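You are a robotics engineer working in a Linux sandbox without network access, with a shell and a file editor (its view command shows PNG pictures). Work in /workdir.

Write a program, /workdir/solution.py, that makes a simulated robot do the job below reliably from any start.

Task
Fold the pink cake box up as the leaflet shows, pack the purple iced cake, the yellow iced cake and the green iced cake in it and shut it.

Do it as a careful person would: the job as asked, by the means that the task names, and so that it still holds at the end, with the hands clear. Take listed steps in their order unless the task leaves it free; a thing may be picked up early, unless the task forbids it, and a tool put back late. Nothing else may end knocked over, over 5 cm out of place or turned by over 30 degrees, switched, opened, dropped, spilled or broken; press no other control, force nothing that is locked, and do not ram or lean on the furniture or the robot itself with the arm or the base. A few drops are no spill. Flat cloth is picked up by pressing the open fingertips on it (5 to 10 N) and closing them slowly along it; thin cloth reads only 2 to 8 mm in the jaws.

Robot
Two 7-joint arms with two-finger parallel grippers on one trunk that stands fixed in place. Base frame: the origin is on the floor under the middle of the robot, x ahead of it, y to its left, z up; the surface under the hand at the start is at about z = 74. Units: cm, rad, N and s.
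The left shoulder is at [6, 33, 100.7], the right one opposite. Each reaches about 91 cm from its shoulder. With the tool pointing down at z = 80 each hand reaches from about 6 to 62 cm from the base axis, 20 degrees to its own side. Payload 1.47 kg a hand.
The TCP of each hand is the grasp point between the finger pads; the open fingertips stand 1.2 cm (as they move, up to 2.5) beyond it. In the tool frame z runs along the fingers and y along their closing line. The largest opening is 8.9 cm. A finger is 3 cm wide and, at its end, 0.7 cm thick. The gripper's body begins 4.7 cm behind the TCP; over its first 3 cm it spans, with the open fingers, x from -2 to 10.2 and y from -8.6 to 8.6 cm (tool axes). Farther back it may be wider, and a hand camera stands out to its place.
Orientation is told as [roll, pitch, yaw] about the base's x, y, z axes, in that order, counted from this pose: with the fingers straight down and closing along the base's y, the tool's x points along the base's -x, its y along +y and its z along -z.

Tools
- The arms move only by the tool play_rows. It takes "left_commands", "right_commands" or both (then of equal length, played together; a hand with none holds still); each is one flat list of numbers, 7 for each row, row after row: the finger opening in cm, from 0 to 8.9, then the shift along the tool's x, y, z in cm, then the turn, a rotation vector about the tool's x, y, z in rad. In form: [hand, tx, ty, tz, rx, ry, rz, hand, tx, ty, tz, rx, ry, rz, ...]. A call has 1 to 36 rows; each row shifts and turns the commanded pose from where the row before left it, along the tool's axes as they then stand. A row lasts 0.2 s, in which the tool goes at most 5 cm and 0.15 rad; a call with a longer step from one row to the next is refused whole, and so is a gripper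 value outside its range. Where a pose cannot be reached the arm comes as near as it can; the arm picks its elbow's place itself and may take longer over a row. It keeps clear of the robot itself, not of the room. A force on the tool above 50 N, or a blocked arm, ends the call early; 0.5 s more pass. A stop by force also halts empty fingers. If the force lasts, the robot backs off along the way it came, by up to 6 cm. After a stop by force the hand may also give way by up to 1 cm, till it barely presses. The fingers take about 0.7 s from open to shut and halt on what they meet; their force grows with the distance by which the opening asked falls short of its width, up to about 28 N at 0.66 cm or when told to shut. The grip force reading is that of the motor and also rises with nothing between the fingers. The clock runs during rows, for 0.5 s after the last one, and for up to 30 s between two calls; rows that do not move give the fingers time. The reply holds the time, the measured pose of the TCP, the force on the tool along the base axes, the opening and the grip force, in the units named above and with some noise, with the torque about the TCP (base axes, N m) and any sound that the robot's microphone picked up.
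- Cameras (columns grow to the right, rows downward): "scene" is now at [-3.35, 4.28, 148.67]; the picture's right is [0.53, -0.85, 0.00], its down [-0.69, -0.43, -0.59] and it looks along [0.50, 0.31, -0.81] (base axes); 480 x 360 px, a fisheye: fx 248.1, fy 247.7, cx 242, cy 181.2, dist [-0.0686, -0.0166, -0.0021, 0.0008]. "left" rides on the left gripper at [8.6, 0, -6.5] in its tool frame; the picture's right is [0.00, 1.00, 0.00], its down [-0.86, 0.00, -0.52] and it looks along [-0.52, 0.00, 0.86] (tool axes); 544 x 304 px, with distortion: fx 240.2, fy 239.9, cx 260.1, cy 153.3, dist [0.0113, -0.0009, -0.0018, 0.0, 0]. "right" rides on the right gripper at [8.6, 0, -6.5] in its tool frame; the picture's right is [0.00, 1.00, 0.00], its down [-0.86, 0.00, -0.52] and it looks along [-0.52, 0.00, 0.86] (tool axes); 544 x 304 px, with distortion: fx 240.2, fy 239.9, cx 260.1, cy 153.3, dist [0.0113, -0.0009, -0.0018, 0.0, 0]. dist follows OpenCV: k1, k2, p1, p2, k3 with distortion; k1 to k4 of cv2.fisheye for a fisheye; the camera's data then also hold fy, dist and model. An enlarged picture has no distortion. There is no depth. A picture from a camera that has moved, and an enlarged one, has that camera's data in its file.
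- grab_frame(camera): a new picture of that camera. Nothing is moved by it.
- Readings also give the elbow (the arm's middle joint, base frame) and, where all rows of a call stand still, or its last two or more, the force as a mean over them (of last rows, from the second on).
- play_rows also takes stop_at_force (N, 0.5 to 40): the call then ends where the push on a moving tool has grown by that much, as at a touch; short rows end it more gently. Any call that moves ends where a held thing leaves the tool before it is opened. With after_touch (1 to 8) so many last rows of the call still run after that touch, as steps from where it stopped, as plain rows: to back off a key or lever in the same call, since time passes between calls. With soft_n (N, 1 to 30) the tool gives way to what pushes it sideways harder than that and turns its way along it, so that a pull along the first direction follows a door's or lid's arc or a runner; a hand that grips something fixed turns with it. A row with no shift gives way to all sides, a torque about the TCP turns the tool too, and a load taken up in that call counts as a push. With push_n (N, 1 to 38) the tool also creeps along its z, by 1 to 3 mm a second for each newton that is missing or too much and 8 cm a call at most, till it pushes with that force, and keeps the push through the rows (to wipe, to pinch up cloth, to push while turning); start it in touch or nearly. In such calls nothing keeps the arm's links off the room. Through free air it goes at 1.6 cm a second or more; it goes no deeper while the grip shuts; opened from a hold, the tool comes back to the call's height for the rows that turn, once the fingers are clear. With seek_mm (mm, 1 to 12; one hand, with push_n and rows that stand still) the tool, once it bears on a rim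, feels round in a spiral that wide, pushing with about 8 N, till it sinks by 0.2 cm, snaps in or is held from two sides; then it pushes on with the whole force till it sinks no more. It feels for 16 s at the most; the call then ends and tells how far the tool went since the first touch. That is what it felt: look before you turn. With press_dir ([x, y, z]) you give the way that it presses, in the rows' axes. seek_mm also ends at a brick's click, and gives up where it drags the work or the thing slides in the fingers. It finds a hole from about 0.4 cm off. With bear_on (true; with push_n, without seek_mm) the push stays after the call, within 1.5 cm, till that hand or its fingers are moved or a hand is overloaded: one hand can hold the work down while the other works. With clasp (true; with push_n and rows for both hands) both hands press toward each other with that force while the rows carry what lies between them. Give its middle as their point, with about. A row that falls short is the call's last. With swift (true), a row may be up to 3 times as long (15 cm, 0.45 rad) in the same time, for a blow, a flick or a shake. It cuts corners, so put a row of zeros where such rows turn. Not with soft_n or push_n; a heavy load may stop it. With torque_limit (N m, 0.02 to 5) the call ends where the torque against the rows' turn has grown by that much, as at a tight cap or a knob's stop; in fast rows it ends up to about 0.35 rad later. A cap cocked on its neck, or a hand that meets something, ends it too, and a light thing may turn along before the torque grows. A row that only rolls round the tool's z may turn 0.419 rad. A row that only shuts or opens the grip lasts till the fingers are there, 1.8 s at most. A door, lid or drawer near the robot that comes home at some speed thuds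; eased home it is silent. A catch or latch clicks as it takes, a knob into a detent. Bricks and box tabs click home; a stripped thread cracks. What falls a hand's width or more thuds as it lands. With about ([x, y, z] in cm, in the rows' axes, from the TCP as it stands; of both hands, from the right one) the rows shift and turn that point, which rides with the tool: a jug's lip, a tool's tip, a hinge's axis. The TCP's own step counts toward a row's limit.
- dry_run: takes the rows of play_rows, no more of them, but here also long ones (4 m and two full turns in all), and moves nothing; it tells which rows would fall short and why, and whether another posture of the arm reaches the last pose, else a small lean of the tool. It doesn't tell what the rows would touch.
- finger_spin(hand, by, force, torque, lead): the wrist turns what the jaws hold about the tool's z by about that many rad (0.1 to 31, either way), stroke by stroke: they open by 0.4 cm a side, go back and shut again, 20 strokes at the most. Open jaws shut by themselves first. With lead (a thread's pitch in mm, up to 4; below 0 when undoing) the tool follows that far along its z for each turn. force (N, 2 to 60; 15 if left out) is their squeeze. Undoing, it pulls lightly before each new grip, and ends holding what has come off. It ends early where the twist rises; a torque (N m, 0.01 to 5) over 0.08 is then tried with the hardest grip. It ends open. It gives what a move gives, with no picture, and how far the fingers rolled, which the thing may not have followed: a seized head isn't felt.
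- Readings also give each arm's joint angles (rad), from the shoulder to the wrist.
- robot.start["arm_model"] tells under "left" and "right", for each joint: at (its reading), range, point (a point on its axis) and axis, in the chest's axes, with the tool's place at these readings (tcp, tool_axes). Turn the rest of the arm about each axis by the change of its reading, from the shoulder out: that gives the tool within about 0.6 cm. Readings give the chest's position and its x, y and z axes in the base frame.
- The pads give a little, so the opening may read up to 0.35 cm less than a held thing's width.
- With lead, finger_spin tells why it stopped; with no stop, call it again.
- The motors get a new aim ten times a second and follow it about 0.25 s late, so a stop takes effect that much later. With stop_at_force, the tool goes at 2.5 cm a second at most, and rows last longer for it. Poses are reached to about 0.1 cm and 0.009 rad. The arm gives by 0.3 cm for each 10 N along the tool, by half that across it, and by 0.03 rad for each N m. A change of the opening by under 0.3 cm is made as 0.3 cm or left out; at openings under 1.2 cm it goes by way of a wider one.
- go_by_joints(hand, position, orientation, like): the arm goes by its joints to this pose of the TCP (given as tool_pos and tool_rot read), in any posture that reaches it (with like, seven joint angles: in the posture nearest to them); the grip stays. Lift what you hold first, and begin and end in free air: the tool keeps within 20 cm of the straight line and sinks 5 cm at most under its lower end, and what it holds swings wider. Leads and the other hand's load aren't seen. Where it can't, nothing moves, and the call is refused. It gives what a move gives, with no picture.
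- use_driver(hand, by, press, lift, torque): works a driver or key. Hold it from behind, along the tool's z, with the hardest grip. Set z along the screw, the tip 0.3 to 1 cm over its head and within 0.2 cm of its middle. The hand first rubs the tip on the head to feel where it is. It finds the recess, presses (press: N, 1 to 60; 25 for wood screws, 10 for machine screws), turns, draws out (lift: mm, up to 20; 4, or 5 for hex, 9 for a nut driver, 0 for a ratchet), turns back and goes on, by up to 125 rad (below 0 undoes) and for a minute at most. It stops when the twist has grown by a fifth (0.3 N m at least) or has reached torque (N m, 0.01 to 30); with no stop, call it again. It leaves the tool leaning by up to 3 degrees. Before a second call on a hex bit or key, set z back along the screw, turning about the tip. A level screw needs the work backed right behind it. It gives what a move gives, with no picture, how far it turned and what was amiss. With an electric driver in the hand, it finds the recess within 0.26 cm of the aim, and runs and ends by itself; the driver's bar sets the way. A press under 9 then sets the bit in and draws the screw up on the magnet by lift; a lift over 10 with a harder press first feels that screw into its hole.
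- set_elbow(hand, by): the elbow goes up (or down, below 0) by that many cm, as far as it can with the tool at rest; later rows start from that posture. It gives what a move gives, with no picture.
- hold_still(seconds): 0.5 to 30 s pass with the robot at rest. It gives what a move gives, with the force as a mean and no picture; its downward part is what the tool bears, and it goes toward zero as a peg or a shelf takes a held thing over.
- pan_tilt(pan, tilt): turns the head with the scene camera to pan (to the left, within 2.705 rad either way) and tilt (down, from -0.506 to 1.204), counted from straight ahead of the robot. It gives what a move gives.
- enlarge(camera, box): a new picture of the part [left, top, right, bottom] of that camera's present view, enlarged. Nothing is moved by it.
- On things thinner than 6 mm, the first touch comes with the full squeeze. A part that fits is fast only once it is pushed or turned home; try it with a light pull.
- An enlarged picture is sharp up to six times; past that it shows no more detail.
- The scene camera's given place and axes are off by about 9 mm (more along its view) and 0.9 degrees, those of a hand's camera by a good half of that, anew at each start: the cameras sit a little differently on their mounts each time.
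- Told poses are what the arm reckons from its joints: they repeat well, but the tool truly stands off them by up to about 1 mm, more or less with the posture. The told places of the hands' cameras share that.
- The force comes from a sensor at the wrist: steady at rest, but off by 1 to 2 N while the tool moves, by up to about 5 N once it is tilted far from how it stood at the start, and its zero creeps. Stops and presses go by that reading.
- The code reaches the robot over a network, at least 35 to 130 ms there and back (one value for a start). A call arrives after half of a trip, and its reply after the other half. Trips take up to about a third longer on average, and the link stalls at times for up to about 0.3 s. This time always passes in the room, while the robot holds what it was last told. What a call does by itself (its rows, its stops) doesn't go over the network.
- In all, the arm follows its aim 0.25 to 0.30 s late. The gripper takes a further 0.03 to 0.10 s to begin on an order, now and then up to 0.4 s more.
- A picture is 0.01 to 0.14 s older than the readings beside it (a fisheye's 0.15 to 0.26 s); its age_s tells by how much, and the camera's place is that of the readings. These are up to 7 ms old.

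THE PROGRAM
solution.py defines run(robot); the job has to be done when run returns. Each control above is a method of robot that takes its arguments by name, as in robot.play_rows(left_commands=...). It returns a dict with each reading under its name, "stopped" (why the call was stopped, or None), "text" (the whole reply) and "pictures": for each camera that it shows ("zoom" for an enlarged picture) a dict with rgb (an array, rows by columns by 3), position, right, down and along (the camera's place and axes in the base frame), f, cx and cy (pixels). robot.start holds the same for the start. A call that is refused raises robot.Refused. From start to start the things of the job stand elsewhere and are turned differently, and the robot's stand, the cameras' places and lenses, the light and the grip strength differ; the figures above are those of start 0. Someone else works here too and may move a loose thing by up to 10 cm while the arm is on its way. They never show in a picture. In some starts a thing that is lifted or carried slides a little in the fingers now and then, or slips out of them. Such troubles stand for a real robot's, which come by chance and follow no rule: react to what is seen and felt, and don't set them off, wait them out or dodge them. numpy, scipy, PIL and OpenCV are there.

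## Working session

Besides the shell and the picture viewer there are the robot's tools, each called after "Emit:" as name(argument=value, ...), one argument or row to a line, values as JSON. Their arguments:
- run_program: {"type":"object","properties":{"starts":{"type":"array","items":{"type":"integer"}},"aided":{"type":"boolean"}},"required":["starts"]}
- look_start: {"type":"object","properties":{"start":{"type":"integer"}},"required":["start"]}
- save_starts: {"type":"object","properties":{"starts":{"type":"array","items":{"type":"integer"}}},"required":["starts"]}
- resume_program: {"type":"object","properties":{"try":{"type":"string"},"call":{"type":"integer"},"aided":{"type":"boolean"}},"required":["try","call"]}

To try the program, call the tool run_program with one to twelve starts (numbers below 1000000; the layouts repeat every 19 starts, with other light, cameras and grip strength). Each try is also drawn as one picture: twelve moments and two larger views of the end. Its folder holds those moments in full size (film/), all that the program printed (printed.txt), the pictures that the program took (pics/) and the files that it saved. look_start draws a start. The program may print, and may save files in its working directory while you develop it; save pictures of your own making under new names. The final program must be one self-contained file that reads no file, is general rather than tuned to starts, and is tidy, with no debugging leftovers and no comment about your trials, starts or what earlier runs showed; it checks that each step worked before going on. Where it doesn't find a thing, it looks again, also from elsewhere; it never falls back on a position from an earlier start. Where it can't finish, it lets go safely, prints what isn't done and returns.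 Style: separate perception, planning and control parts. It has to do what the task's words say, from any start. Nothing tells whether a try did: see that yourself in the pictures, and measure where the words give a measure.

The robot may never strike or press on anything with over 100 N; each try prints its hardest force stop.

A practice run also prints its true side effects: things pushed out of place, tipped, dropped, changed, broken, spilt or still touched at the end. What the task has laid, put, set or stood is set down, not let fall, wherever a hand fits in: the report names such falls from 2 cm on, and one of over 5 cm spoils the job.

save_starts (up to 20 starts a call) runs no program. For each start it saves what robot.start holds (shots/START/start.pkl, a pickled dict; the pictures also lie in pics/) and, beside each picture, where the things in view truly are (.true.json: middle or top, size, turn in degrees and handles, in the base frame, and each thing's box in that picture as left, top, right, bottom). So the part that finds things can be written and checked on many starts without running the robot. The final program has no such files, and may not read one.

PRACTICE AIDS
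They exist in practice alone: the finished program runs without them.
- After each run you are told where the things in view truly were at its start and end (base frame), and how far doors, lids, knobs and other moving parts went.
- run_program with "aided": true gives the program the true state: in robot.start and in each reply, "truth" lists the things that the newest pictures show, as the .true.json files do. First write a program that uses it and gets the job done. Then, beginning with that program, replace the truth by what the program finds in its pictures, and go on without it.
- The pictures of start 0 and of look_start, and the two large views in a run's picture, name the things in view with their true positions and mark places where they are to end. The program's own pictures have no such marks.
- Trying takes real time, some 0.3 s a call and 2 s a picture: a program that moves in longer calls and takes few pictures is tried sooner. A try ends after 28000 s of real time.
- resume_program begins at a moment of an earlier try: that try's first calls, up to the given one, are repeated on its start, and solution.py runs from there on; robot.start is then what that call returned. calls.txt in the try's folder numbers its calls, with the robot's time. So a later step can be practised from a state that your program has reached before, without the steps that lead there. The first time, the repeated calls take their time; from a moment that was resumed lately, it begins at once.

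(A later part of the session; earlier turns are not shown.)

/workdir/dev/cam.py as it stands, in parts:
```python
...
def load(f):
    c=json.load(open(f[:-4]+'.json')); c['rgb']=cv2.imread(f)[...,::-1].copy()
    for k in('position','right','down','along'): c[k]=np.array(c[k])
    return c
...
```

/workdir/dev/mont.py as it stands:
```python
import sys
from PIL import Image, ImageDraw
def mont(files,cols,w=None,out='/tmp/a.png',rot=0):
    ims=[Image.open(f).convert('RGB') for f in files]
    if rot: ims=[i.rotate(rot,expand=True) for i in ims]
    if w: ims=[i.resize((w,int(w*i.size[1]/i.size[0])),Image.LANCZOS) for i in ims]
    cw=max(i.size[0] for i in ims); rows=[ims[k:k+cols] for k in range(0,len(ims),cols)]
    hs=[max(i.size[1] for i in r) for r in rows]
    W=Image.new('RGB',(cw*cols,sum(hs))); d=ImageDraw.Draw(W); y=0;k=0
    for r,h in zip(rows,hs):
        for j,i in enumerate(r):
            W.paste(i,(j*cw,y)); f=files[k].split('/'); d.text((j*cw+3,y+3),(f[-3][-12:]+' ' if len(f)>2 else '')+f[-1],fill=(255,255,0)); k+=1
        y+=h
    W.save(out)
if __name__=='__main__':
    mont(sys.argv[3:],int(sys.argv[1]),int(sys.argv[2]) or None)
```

View /tmp/m1.png

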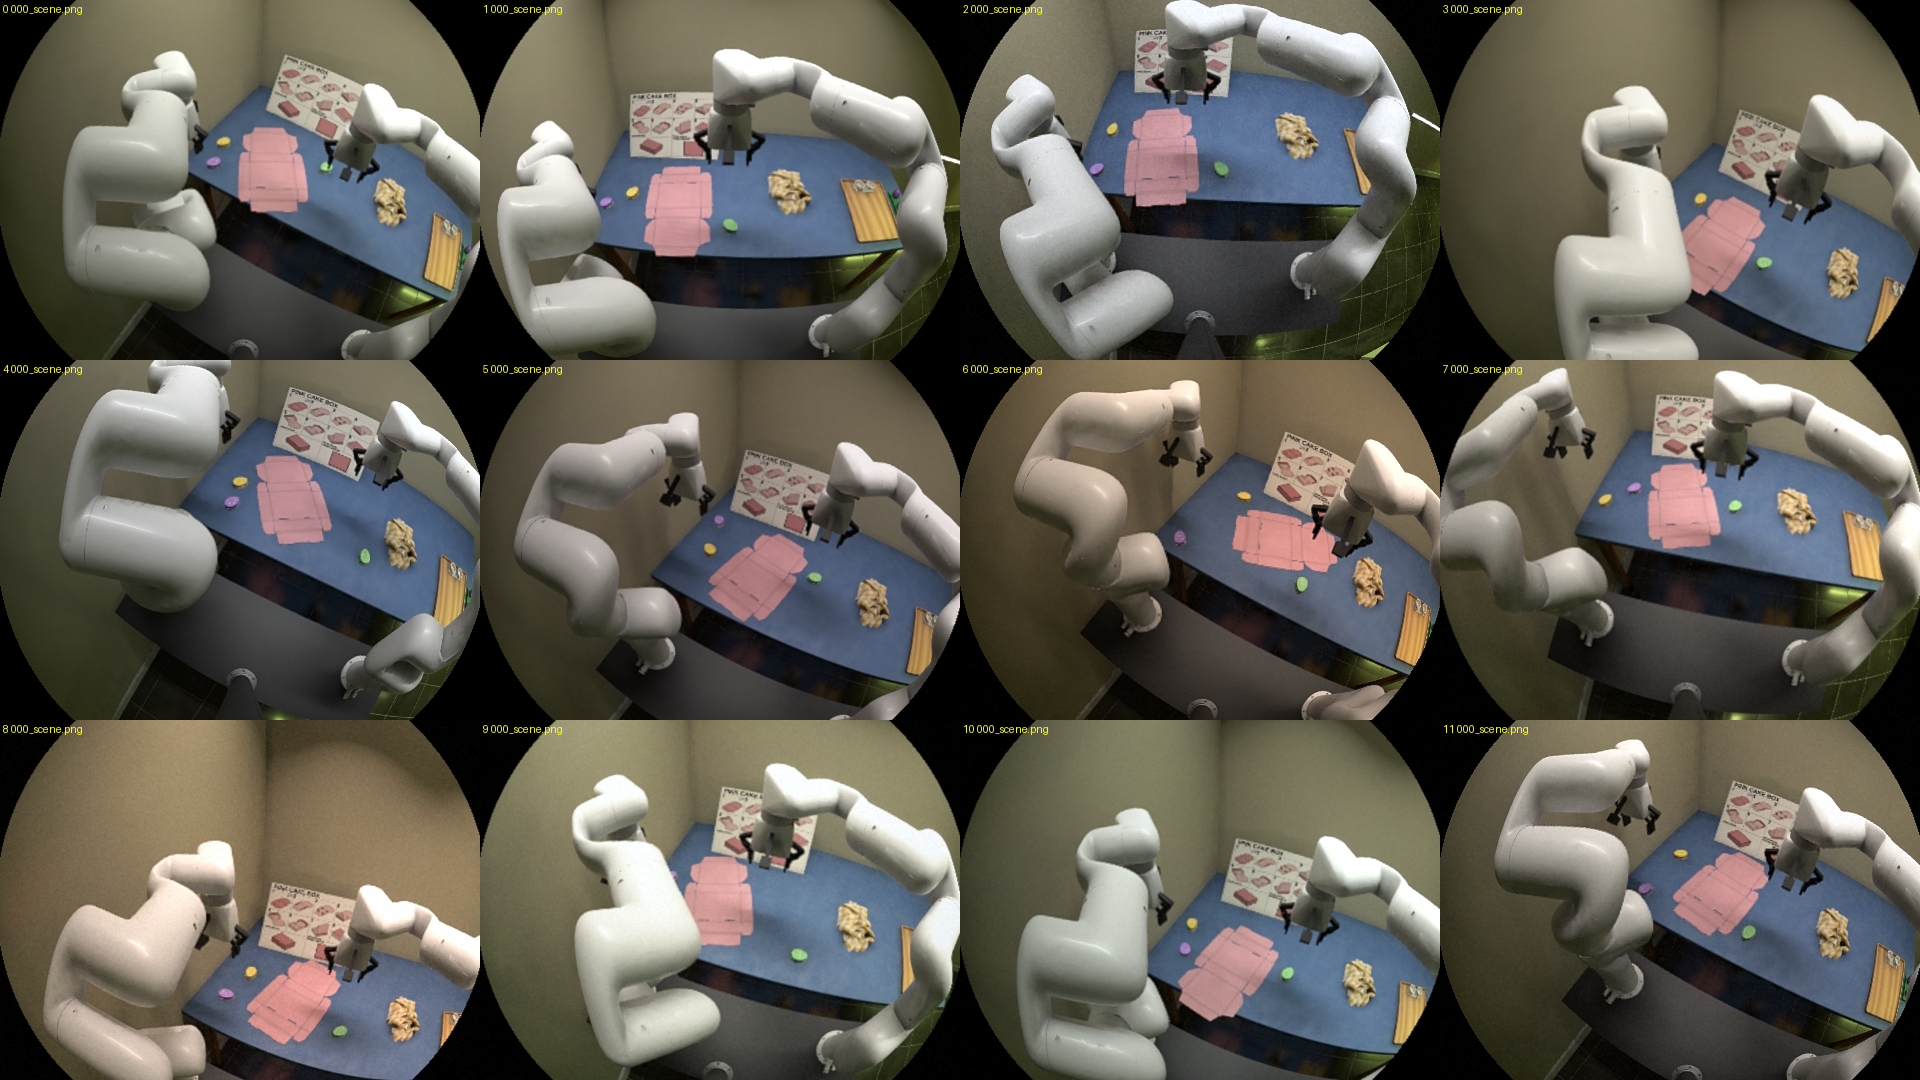

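View /tmp/m2.png

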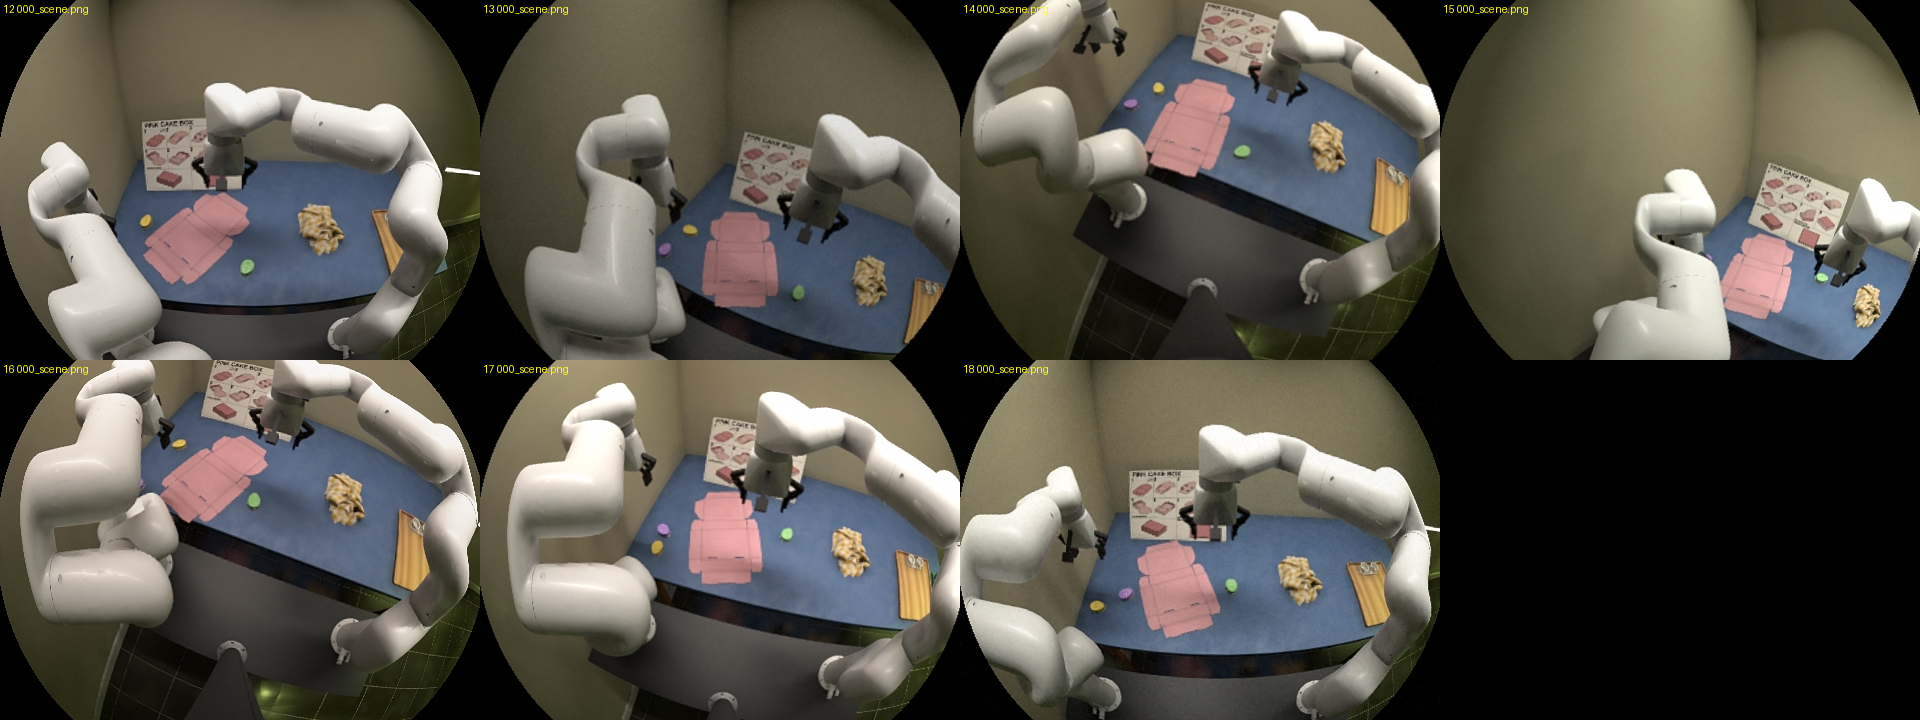

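```bash
cd /workdir; python3 - <<'E'
import json,pickle
for k in range(19):
    T={t['name']:t for t in json.load(open(f'shots/{k}/pics/000_scene.true.json'))['things']}
    for c in ('left','right'):
        for t in json.load(open(f'shots/{k}/pics/000_{c}.true.json'))['things']: T.setdefault(t['name'],t)
    s=pickle.load(open(f'shots/{k}/start.pkl','rb'))
    print(k,'box',T['pink cake box']['centre'][:2],T['pink cake box']['yaw'],*[(c[0],T[c+' iced cake']['centre'][:2],T[c+' iced cake']['yaw']) for c in('purple','yellow','green') if c+' iced cake' in T],'L',[round(x) for x in s['left_tool_pos']],'R',[round(x) for x in s['right_tool_pos']],[n for n in T if 'box' not in n and 'iced' not in n])
E
```

```text
0 box [50.2, 24.1] -59.0 ('p', [42.5, 46.2], 139.0) ('y', [53.6, 49.2], 144.0) ('g', [64.0, 7.0], 148.0) L [29, 44, 100] R [46, 1, 98] ['napkin']
1 box [60.1, 19.2] 96.0 ('p', [52.6, 49.0], -54.0) ('y', [58.7, 38.5], -39.0) ('g', [46.0, -1.4], -129.0) L [34, 42, 98] R [46, 0, 107] ['napkin']
2 box [42.5, 16.7] -82.0 ('p', [38.0, 40.0], -63.0) ('y', [56.6, 38.7], -8.0) ('g', [40.4, -4.1], 41.0) L [27, 38, 100] R [46, 7, 103] []
3 box [37.8, 22.3] -92.0 ('p', [35.2, 43.3], -156.0) ('y', [54.7, 37.8], -178.0) ('g', [42.2, 3.4], -53.0) L [26, 38, 104] R [39, 4, 108] []
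4 box [52.8, 12.0] -57.0 ('p', [41.8, 31.9], -28.0) ('y', [51.7, 34.0], -42.0) ('g', [44.7, -19.6], 13.0) L [40, 36, 108] R [56, -9, 100] ['napkin']
5 box [47.6, 19.0] -103.0 ('p', [67.6, 45.8], -154.0) ('y', [51.1, 40.4], 61.0) ('g', [58.6, -1.6], 109.0) L [42, 41, 104] R [51, 2, 103] []
6 box [56.5, 9.7] -159.0 ('p', [36.2, 39.6], 34.0) ('y', [68.3, 29.7], 112.0) ('g', [42.4, -6.6], -169.0) L [44, 41, 102] R [39, -6, 105] []
7 box [53.2, 15.5] -72.0 ('p', [59.4, 37.0], 134.0) ('y', [51.4, 46.8], -32.0) ('g', [58.5, -3.6], 144.0) L [42, 44, 108] R [46, 3, 104] []
8 box [51.7, 14.4] -103.0 ('p', [44.5, 38.2], -76.0) ('y', [59.1, 35.2], -174.0) ('g', [45.9, -7.0], 127.0) L [38, 35, 108] R [52, 0, 99] []
9 box [46.5, 19.9] -72.0 ('p', [53.7, 43.2], -58.0) ('y', [29.3, 34.1], 91.0) ('g', [35.3, -13.0], -87.0) L [30, 36, 104] R [46, 5, 103] []
10 box [51.0, 17.8] 81.0 ('p', [45.1, 37.3], 34.0) ('y', [57.9, 41.5], -154.0) ('g', [51.7, -2.2], -20.0) L [31, 39, 106] R [46, -1, 103] []
11 box [50.9, 24.0] -99.0 ('p', [38.5, 48.1], -17.0) ('y', [61.6, 47.1], 119.0) ('g', [41.3, 7.2], 170.0) L [41, 49, 103] R [46, 3, 100] ['napkin']
12 box [42.9, 19.6] -128.0 ('p', [32.0, 46.2], 37.0) ('y', [50.1, 37.5], -14.0) ('g', [33.0, -1.6], 155.0) L [26, 38, 101] R [46, 5, 102] []
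13 box [41.3, 20.3] -64.0 ('p', [33.2, 47.2], -1.0) ('y', [45.7, 44.2], -77.0) ('g', [39.3, -2.4], 12.0) L [27, 37, 108] R [39, 4, 107] []
14 box [37.5, 25.9] -86.0 ('p', [40.3, 52.4], 107.0) ('y', [51.7, 46.0], 41.0) ('g', [36.5, 5.6], 130.0) L [37, 50, 108] R [46, 2, 97] ['napkin']
15 box [55.6, 18.4] -79.0 ('p', [52.5, 40.1], -140.0) ('y', [43.6, 43.1], 116.0) ('g', [69.0, -6.3], -78.0) L [31, 34, 99] R [46, -4, 103] []
16 box [40.8, 30.7] -111.0 ('p', [30.6, 54.7], 54.0) ('y', [53.1, 48.9], 127.0) ('g', [38.4, 11.5], 13.0) L [31, 39, 103] R [45, 9, 100] []
17 box [44.8, 14.5] -73.0 ('p', [43.5, 38.5], -122.0) ('y', [35.3, 37.5], -172.0) ('g', [54.4, -7.2], -18.0) L [37, 39, 108] R [39, 3, 106] []
18 box [47.5, 12.4] -70.0 ('p', [45.3, 31.1], -51.0) ('y', [38.7, 41.2], -82.0) ('g', [50.7, -7.1], -174.0) L [44, 37, 99] R [46, 0, 106] []
```

```bash
cd /workdir; cat dev/e14.py; echo ----; cat dev/e16.py; echo ----; for r in 038 040 041 042 048 050; do echo "== $r"; cat runs/${r}_start18/printed.txt | cut -c1-200 | tail -45; done
```

```text
def run(robot):
    b=Bot(robot); b.o=V(0,0,74); b.g[L]=0; h=Rr
    b.sc=b.frame('scene')['pictures']['scene']
    b.setbox(); b.snap(tag='start')
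    away(b,Rr); b.shift={}; clear(b,L)
    R=hand(-180)@Ry(31.2); p=V(0,19,24)-R@V(8.6,0,-6.5)+R[:,2]*tiplen(0)
    jump(b,L,p,R,0); b.frame('left'); b.zoom('left',[110,0,414,304])
    for k,t in b.truth.items():
        if 'pivot' in t: print(k,t['pivot'],t['centre'],t.get('size'))
    away(b,L); b.snap(tag='end')
----
def run(robot):
    b=Bot(robot); b.o=V(0,0,74)
    b.sc=b.frame('scene')['pictures']['scene']
    b.setbox()
    def snap(span=60,c=(0,12,2),tag=None,f=b.snap): f(span,c,tag)
    b.snap=snap
    def look(): b.snap(); b.setbox()
    hold(b,Rr,(2,17.5),hand(-180,45,-80),pre=(5,0)); look()
    if not fold(b,L,(-8.25,19),(-1,0),3.5,-90,150,11,'LW'): return
    jump(b,L,(-3,30,16),hand(-90)); clear(b,Rr); look()
    hold(b,Rr,(-2,17.5),hand(-180,45,-100),pre=(-5,0)); look()
    if not fold(b,L,(8.25,19),(1,0),3.5,-90,150,11,'RW'): return
    jump(b,L,(0,30,16),hand(-180)); clear(b,Rr); look()
    hold(b,Rr,(0,12.5),hand(-180,42,-90),pre=(0,-4)); look()
    if not fold(b,L,(0,23.25),(0,1),3.55,-180,174,9,'FL'): return
    jump(b,L,(0,30,16),hand(-180)); clear(b,Rr); away(b,Rr); look()
----
== 038
start  box [48.2, 3.1, 74.2] 0.0 t0
hold [ 3.7 -0.4 28.7]
over 163.83007642194514 148.27074138971125 [-3.6 -1.5  7.7] LS=154 box [48.2, 3.1, 74.1] 0.0 t0
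rest LS=91 LFE=-30 LBE=-30 box [48.2, 3.1, 74.1] 0.0 t0
hold [-4.1   0.39 30.  ]
over 177.86503809149923 147.5778224017755 [5.1 1.5 8.8] RS=158 box [48.2, 3.1, 74.1] 0.0 t0
rest RS=94 LS=91 RFE=-38 LFE=-30 RBE=-38 LBE=-30 box [48.2, 3.1, 74.1] 0.0 t0
ear [ 0.2  0.3 -0.1] RS=87 RBE=146  rest RS=87 LS=91 RFE=-38 LFE=-30 RBE=86 LBE=-30 
ear [1.  0.2 0.2] LS=88 LBE=146  rest RS=87 LS=87 RFE=-38 LFE=-30 RBE=86 LBE=86 
hold [-0.6 -1.  29.2]
ear [-0.3 -0.1  0. ] RS=89 RFE=138  rest RS=89 LS=87 RFE=81 LFE=-30 RBE=86 LBE=86 
ear [ 0.5 -0.1 -0.3] LS=88 LFE=139  rest RS=89 LS=88 RFE=81 LFE=82 RBE=86 LBE=86 
jump right [0.4  0.1  0.   2.25 0.24 0.74 0.22] [0.297, 0.099, 0.101, 2.251, 0.223, 0.737, 0.236] None low 85.04290592329939 85.04290592329939 86.73181763876548
over [-0.09  8.26] [-0.6 -1.1 -0.5] RS=86 RFE=89 FW=85 WT=7 IW=6 box [48.3, 3.2, 74.1] 0.0 t0
rest RS=86 LS=86 RFE=82 LFE=82 RBE=86 LBE=86 FW=43 WT=1 IW=1 box [48.3, 3.2, 74.1] 0.0 t0
== 040
start RS=86 LS=86 RFE=82 LFE=82 RBE=86 LBE=86 FW=43 WT=1 IW=1 box [48.3, 3.2, 74.1] 0.0 t0
up [ 0.31 -3.   -1.4 ] [-0.07  0.01] 4.35 RS=85 RFE=90 LFE=90 FW=91 WT=5 IW=4 
(91, 35) [-1.48 -5.7   1.2 ] [-0.24  0.05] 4.41 RS=85 RFE=91 LFE=91 FW=91 WT=20 IW=13 
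(91, 60) [-2.18 -7.41  4.7 ] [-0.36  0.25] 4.47 RS=85 RFE=94 LFE=94 FW=91 WT=40 IW=13 
(91, 85) [ 0.51 -5.1   3.4 ] [-0.22  0.31] 4.47 RS=85 RFE=96 LFE=96 FW=91 WT=65 IW=13 
(90, 110) [ 0.  -1.4  4.7] [0.1 0.4] 4.44 RS=89 RFE=97 LFE=97 FW=91 WT=86 IW=13 
130 [-0.1 -0.7  3.5] [0.02 0.18] 3.07 RS=90 RFE=90 LFE=90 FW=91 WT=98 IW=24 
145 [-1.49 -2.1   5.9 ] [-0.02  0.29] 2.67 RS=90 RFE=90 LFE=90 FW=91 WT=98 IW=38 
160 [-3.49 -4.21 10.5 ] [-0.14  0.42] 2.12 RS=90 RFE=90 LFE=90 FW=91 WT=98 IW=56 
178 [-2.79 -2.01 10.4 ] [0.22 0.54] 2.2 RS=90 RFE=90 LFE=90 FW=91 WT=98 IW=57 
== 041
start RS=90 LS=90 RFE=90 LFE=90 RBE=86 LBE=86 FW=91 WT=98 IW=38 box [48.3, 3.2, 74.1] 0.0 t0
low [1.1 0.4 2.5] [-5.58  1.14] 2.55 0.0 RS=90 RFE=90 LFE=90 FW=90 WT=97 IW=51 
a [ 1.3 -0.6  2.2] [-5.65  1.08] 2.35 3.4 RS=90 RFE=90 LFE=90 FW=89 WT=97 IW=59 
b [ 3.5  2.9 -5.3] [-5.82  1.13] 2.12 15.7 RS=90 RFE=90 LFE=90 FW=88 WT=90 IW=70 
c [ 0.4 -1.  -4.8] [-6.38  1.3 ] 0.93 21.9 RS=90 RFE=90 LFE=90 FW=90 WT=71 IW=109 
d [-7.9 -5.8 11.8] [-6.37  1.29] 0.93 22.0 RS=90 RFE=90 LFE=90 FW=90 WT=72 IW=108 
  TEXT heard: click, click
e [ 0.   0.4 -0.2] [-5.29  7.77] 3.04 0.2 RS=90 RFE=90 LFE=90 FW=89 WT=81 IW=98 
== 042
start RS=90 LS=90 RFE=90 LFE=90 RBE=86 LBE=86 FW=89 WT=81 IW=98 box [48.3, 3.2, 74.1] 0.0 t0
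jump left [ 0.59 -0.05 -0.    2.45  2.3  -0.4  -1.82] [0.476, -0.049, 0.113, 2.456, 2.295, -0.387, -1.813] None low 87.61837471060674 87.61837471060674 87.98517234132001
back wall [47.9, 10.0, 74.1] [47.9, 12.2, 74.2] None
wall top [47.8, -3.3, 78.4] [47.8, -3.0, 78.5] None
right back ear [56.5, 9.7, 76.4] [54.1, 9.8, 76.3] None
left back ear [39.2, 9.7, 76.4] [41.6, 9.9, 76.3] None
inner wall [47.8, -2.7, 78.6] [47.8, -2.6, 76.4] None
front wall [47.8, -3.3, 74.1] [47.8, -3.3, 76.3] None
right side [56.5, 3.3, 74.1] [56.5, 3.3, 76.3] None
left side [39.2, 3.4, 74.1] [39.2, 3.4, 76.3] None
right front ear [56.5, -3.0, 76.4] [53.8, -3.0, 76.3] None
lid [47.9, 14.3, 74.2] [47.9, 20.5, 74.2] None
left lid wing [39.7, 20.5, 74.2] [38.1, 20.8, 74.2] None
left front ear [39.2, -2.9, 76.4] [41.9, -3.0, 76.3] None
lid flap [47.9, 26.6, 74.2] [47.9, 28.3, 74.2] None
right lid wing [56.1, 20.5, 74.2] [57.7, 20.7, 74.2] None
end RS=90 LS=90 RFE=90 LFE=90 RBE=86 LBE=86 FW=89 WT=81 IW=98 box [47.8, 3.4, 74.1] 0.0 t0
== 048
hold [ 3.5  0.3 30.8]
over 156 150.8970457192531 [-1.5 -0.7  1.9] LW=151 box [47.9, 3.5, 74.2] -1.0 t0
rest RS=90 LS=90 LFE=90 RBE=86 LBE=86 FW=89 WT=81 IW=98 LW=90 box [47.8, 3.5, 74.2] -1.0 t0
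hold [-4.09 -0.46 30.5 ]
over 164 153.852797781514 [1.2  0.22 3.1 ] RW=156 box [47.9, 3.6, 74.2] 0.0 t0
rest RS=90 LS=90 LFE=90 RBE=86 LBE=86 FW=89 WT=81 IW=98 LW=90 RW=93 box [47.9, 3.6, 74.2] 0.0 t0
hold [-1.48 -5.2  31.3 ]
over 130.02738770659687 121.49979194671248 [-1.01  2.9   2.6 ] FL=122 box [48.1, 3.7, 74.2] 0.0 t0
rest RS=90 LS=90 LFE=90 RBE=86 LBE=86 FW=89 WT=81 IW=98 LW=90 RW=93 FL=65 box [48.1, 3.7, 74.2] 0.0 t0
 l [ 0.08 23.29  1.63] e [0.08 0.04 0.03] F [-0.11  2.2   2.3 ] g 0.29
rest [ 0.7  0.5 -0.8] [-0.2  0.2  0. ] RBE=86 LBE=86 BW=-0 LID=0 LW=90 RW=93 FL=65 box [48.0, 3.7, 74.2] 0.0 t0 [48.1, 20.7, 76.2]
110 [0.09 2.5  1.  ] [-0.29 -1.2   0.2 ] RBE=86 LBE=86 BW=91 LID=18 LW=90 RW=93 FL=65 box [48.0, 3.7, 74.3] 0.0 t1 [48.1, 8.2, 84.5]
free [0.4 0.3 0. ] [ 0.2  0.6 -0.7] RBE=86 LBE=86 BW=46 LID=6 LW=90 RW=93 FL=65 box [48.0, 3.7, 74.1] 0.0 t0 [48.1, 17.1, 82.2]
 l [-0.21 37.31  0.54] e [ 0.    0.01 -0.06] F [ 0.7  0.1 -0.8] g 5.37
weight [-0.2 -0.8 -0.5] 1.7
 l [4.78 0.59 0.89] e [-0.02 -0.01 -0.01] F [ 1.1  0.4 -0.6] g 5.37
purple iced cake {'name': 'purple iced cake', 'centre': [52.8, 4.3, 75.2], 'size': [5.9, 4.3, 2.5], 'yaw': -90.0, 'tilt': 0, 'foot_top_z': [74.0, 76.5]}
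 l [-9.43 37.46  0.59] e [-0.02 -0.01 -0.01] F [ 0.7  0.  -0.9] g 5.37
weight [-0.3 -0.1 -0.2] 1.8
 l [-0.04  0.64  0.83] e [-0.04  0.04 -0.07] F [ 0.8  0.1 -0.9] g 5.37
yellow iced cake {'name': 'yellow iced cake', 'centre': [47.9, 4.5, 75.2], 'size': [5.9, 4.3, 2.5], 'yaw': -91.0, 'tilt': 0, 'foot_top_z': [74.0, 76.5]}
 r [-17.04 -31.76   0.55] e [-0.03 -0.01 -0.05] F [-0.2  0.6 -0.8] g 5.31
weight [-0.   0.2 -0.1] 1.6
 r [-4.78  0.59  0.89] e [ 0.02 -0.01 -0.01] F [-0.   0.3 -0.5] g 5.37
green iced cake {'name': 'green iced cake', 'centre': [43.3, 4.2, 75.2], 'size': [5.9, 4.3, 2.5], 'yaw': -90.0, 'tilt': 0, 'foot_top_z': [74.0, 76.5]}
== 050
 r [ 0.02 -6.14  5.07] e [0. 0. 0.] F [ 0.6 -1.4 -0.2] g 0.0
 r [ 0.04 -6.14  5.01] e [ 0.02 -0.01  0.24] F [-1.5 -2.8  4.3] g 0.0
 r [ 0.06 -6.1   4.95] e [0. 0. 0.] F [-3.2 -3.7  9. ] g 0.0
60 [0.  1.1 3.2] [-0.9 -2.8  7.3] BW=91 LID=58 LW=90 RW=93 FL=65 box [48.1, 3.7, 74.1] 0.0 t0 [48.1, 5.1, 81.6]
off [0.2 1.4 2.5] [-0.2 -1.7 -0.9] BW=91 LID=58 LW=90 RW=93 FL=65 box [48.1, 3.7, 74.1] 0.0 t0 [48.1, 5.0, 81.7]
in [-0.7  3.1  3.4] [ 0.6 -3.6 -1.1] BW=90 LID=59 LW=90 RW=93 FL=102 box [48.1, 3.8, 74.1] 0.0 t0 [48.1, 5.2, 81.7]
77 [0.2 2.9 4.4] [-0.5 -3.5 -2.3] BW=91 LID=74 LW=90 RW=93 FL=102 box [48.1, 3.8, 74.1] 0.0 t0 [48.1, 4.5, 80.1]
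off [0.1 0.9 3.7] [ 0.1 -1.5 -1.2] BW=90 LID=75 LW=90 RW=93 FL=96 box [48.1, 3.7, 74.1] 0.0 t0 [48.1, 4.4, 80.1]
85 [-0.2  0.7  2.4] [ 0.  -1.3 -1.3] BW=88 LID=86 LW=90 RW=93 FL=92 box [48.1, 3.7, 74.1] 0.0 t0 [48.1, 4.3, 79.1]
90 [-0.2  0.8  2.5] [ 0.1 -1.3 -1.2] BW=88 LID=91 LW=90 RW=93 FL=89 box [48.1, 3.6, 74.1] 0.0 t0 [48.1, 4.3, 78.5]
93 [-0.4  0.8  2.4] [ 0.1 -1.5 -1.3] BW=88 LID=94 LW=90 RW=93 FL=86 box [48.1, 3.6, 74.1] 0.0 t0 [48.1, 4.3, 78.2]
rest [-0.1  0.2  1. ] [ 0.1 -1.2 -1.1] BW=87 LID=94 LW=90 RW=93 FL=85 box [48.1, 3.6, 74.1] 0.0 t0 [48.1, 4.3, 78.3]
later [-0.1  0.4  1. ] [ 0.2 -1.4 -1.3] BW=87 LID=94 LW=90 RW=93 FL=85 box [48.1, 3.6, 74.1] 0.0 t0 [48.1, 4.3, 78.3]
```

```bash
cd /workdir; ls runs/048_start18/pics | grep png | tail -20 | tr '\n' ' '; ls runs/048_start18/film; python3 dev/mont.py 3 600 runs/050_start18/film/*.png 2>/dev/null; ls runs/050_start18/film
```

```text
282_zoom.png 289_zoom.png 305_zoom.png 307_zoom.png 311_zoom.png 319_zoom.png 334_zoom.png 336_zoom.png 344_zoom.png 356_zoom.png 359_zoom.png 363_zoom.png 368_zoom.png 369_scene.png 379_zoom.png 381_scene.png 391_zoom.png 393_scene.png 403_zoom.png 409_zoom.png 00_359s.png
01_363s.png
02_383s.png
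03_430s.png
04_458s.png
05_483s.png
06_509s.png
07_536s.png
08_566s.png
09_590s.png
10_609s.png
11_635s.png
00_569s.png
01_569s.png
02_569s.png
03_569s.png
04_569s.png
05_569s.png
06_600s.png
07_600s.png
08_600s.png
09_600s.png
10_616s.png
11_616s.png
```

```bash
cd /workdir; ls runs/041_start18; tail -32 runs/041_start18/calls.txt | cut -c1-150; find runs/041_start18 -name '*.py' | xargs -r tail -25; python3 dev/mont.py 3 600 runs/048_start18/film/0[3-9]*.png runs/048_start18/film/1*.png
```

```text
calls.txt
film
film.png
pics
printed.txt
solution.py
163 313.9 s grab_frame
164 314.0 s enlarge
165 314.9 s play_rows
166 317.2 s go_by_joints
167 318.2 s play_rows
168 323.0 s play_rows
169 323.0 s enlarge
170 324.6 s play_rows
171 324.6 s enlarge
172 326.0 s play_rows
173 326.1 s enlarge
174 327.6 s play_rows
175 327.6 s enlarge
176 329.2 s play_rows
177 329.2 s enlarge
178 331.6 s play_rows
179 331.6 s enlarge
180 333.8 s play_rows
181 333.8 s grab_frame
182 333.9 s enlarge
183 335.9 s play_rows
184 336.0 s enlarge
185 337.2 s play_rows
186 337.2 s enlarge
187 339.1 s play_rows
188 339.1 s enlarge
189 340.5 s play_rows
190 340.6 s enlarge
191 342.6 s play_rows
192 342.6 s enlarge
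193 345.2 s play_rows
194 345.2 s enlarge
    N=('RS','RFE','LFE','FW','WT','IW'); C=V(0,0.135)
    def rep(tag): b.snap(); print(tag,b.F(h),(b.tip(h,1)[0]-b.tip(h)[0])[1:],b.r['right_grip_width'],b.ang(*N)[:-28])
    P=lambda th,psi,s=2.9,lam=0: roofpt(th,psi,s,w=min(psi*0.8,88),off=0.135+0.65*max(0,sind(th+psi+lam)))
    jump(b,h,*inner(V(-11,12),55,4.4)); b.go(h,inner(V(-11,5.2),58,4.4))
    b.go(h,*[inner(P(th,th/8,2.9,58),58,4.4) for th in (45,60,75,90)],v=0.6); rep('up')
    for th,psi,lam in ((91,35,58),(91,60,52),(91,85,40),(90,110,25)):
        b.go(h,inner(P(th,psi,2.9,lam),lam,4.4),v=0.4,w=0.06); rep((th,psi))
        if np.linalg.norm(b.F(h))>20: return
    for psi,s in ((130,2.9),(145,2.8),(160,2.6),(178,2.4)):
        th=89; O=C+np.interp(psi,(120,175),(2.6,2.3))*dirv(th)+0.135*nrm(th)
        b.go(h,jaws(O,P(th,psi,s)),(None,),(None,),v=0.5,w=0.06); rep(psi)
        if np.linalg.norm(b.F(h))>20: break
def run(robot):
    b=Bot(robot); b.o=V(0,0,74); b.g[L]=0; h=Rr
    b.sc=b.frame('scene')['pictures']['scene']
    b.setbox(); b.snap(tag='start')
    N=('RS','RFE','LFE','FW','WT','IW')
    def rep(tag): b.snap(); print(tag,b.F(h),(b.tip(h,1)[0])[1:],b.r['right_grip_width'],b.r['right_gripper_force'],b.ang(*N)[:-28])
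    J=lambda g,z: jaws(V(-0.135,z),V(g-0.135,z))
    b.go(h,J(2.8,1.3),v=0.4); rep('low')
    b.go(h,J(2.2,1.3),(None,),(None,),v=0.4); rep('a')
    b.go(h,J(1.6,1.7),(None,),(None,),v=0.4); rep('b')
    b.go(h,J(0.9,1.9)[:2]+(0,),(None,),(None,),v=0.4); rep('c')
    b.go(h,J(0.9,1.0)[:2]+(0,),(None,),(None,),v=0.2); rep('d')
    b.go(h,J(0.9,1.3)[:2]+(0,),J(3,1.3),J(3,8),v=1); rep('e')
```

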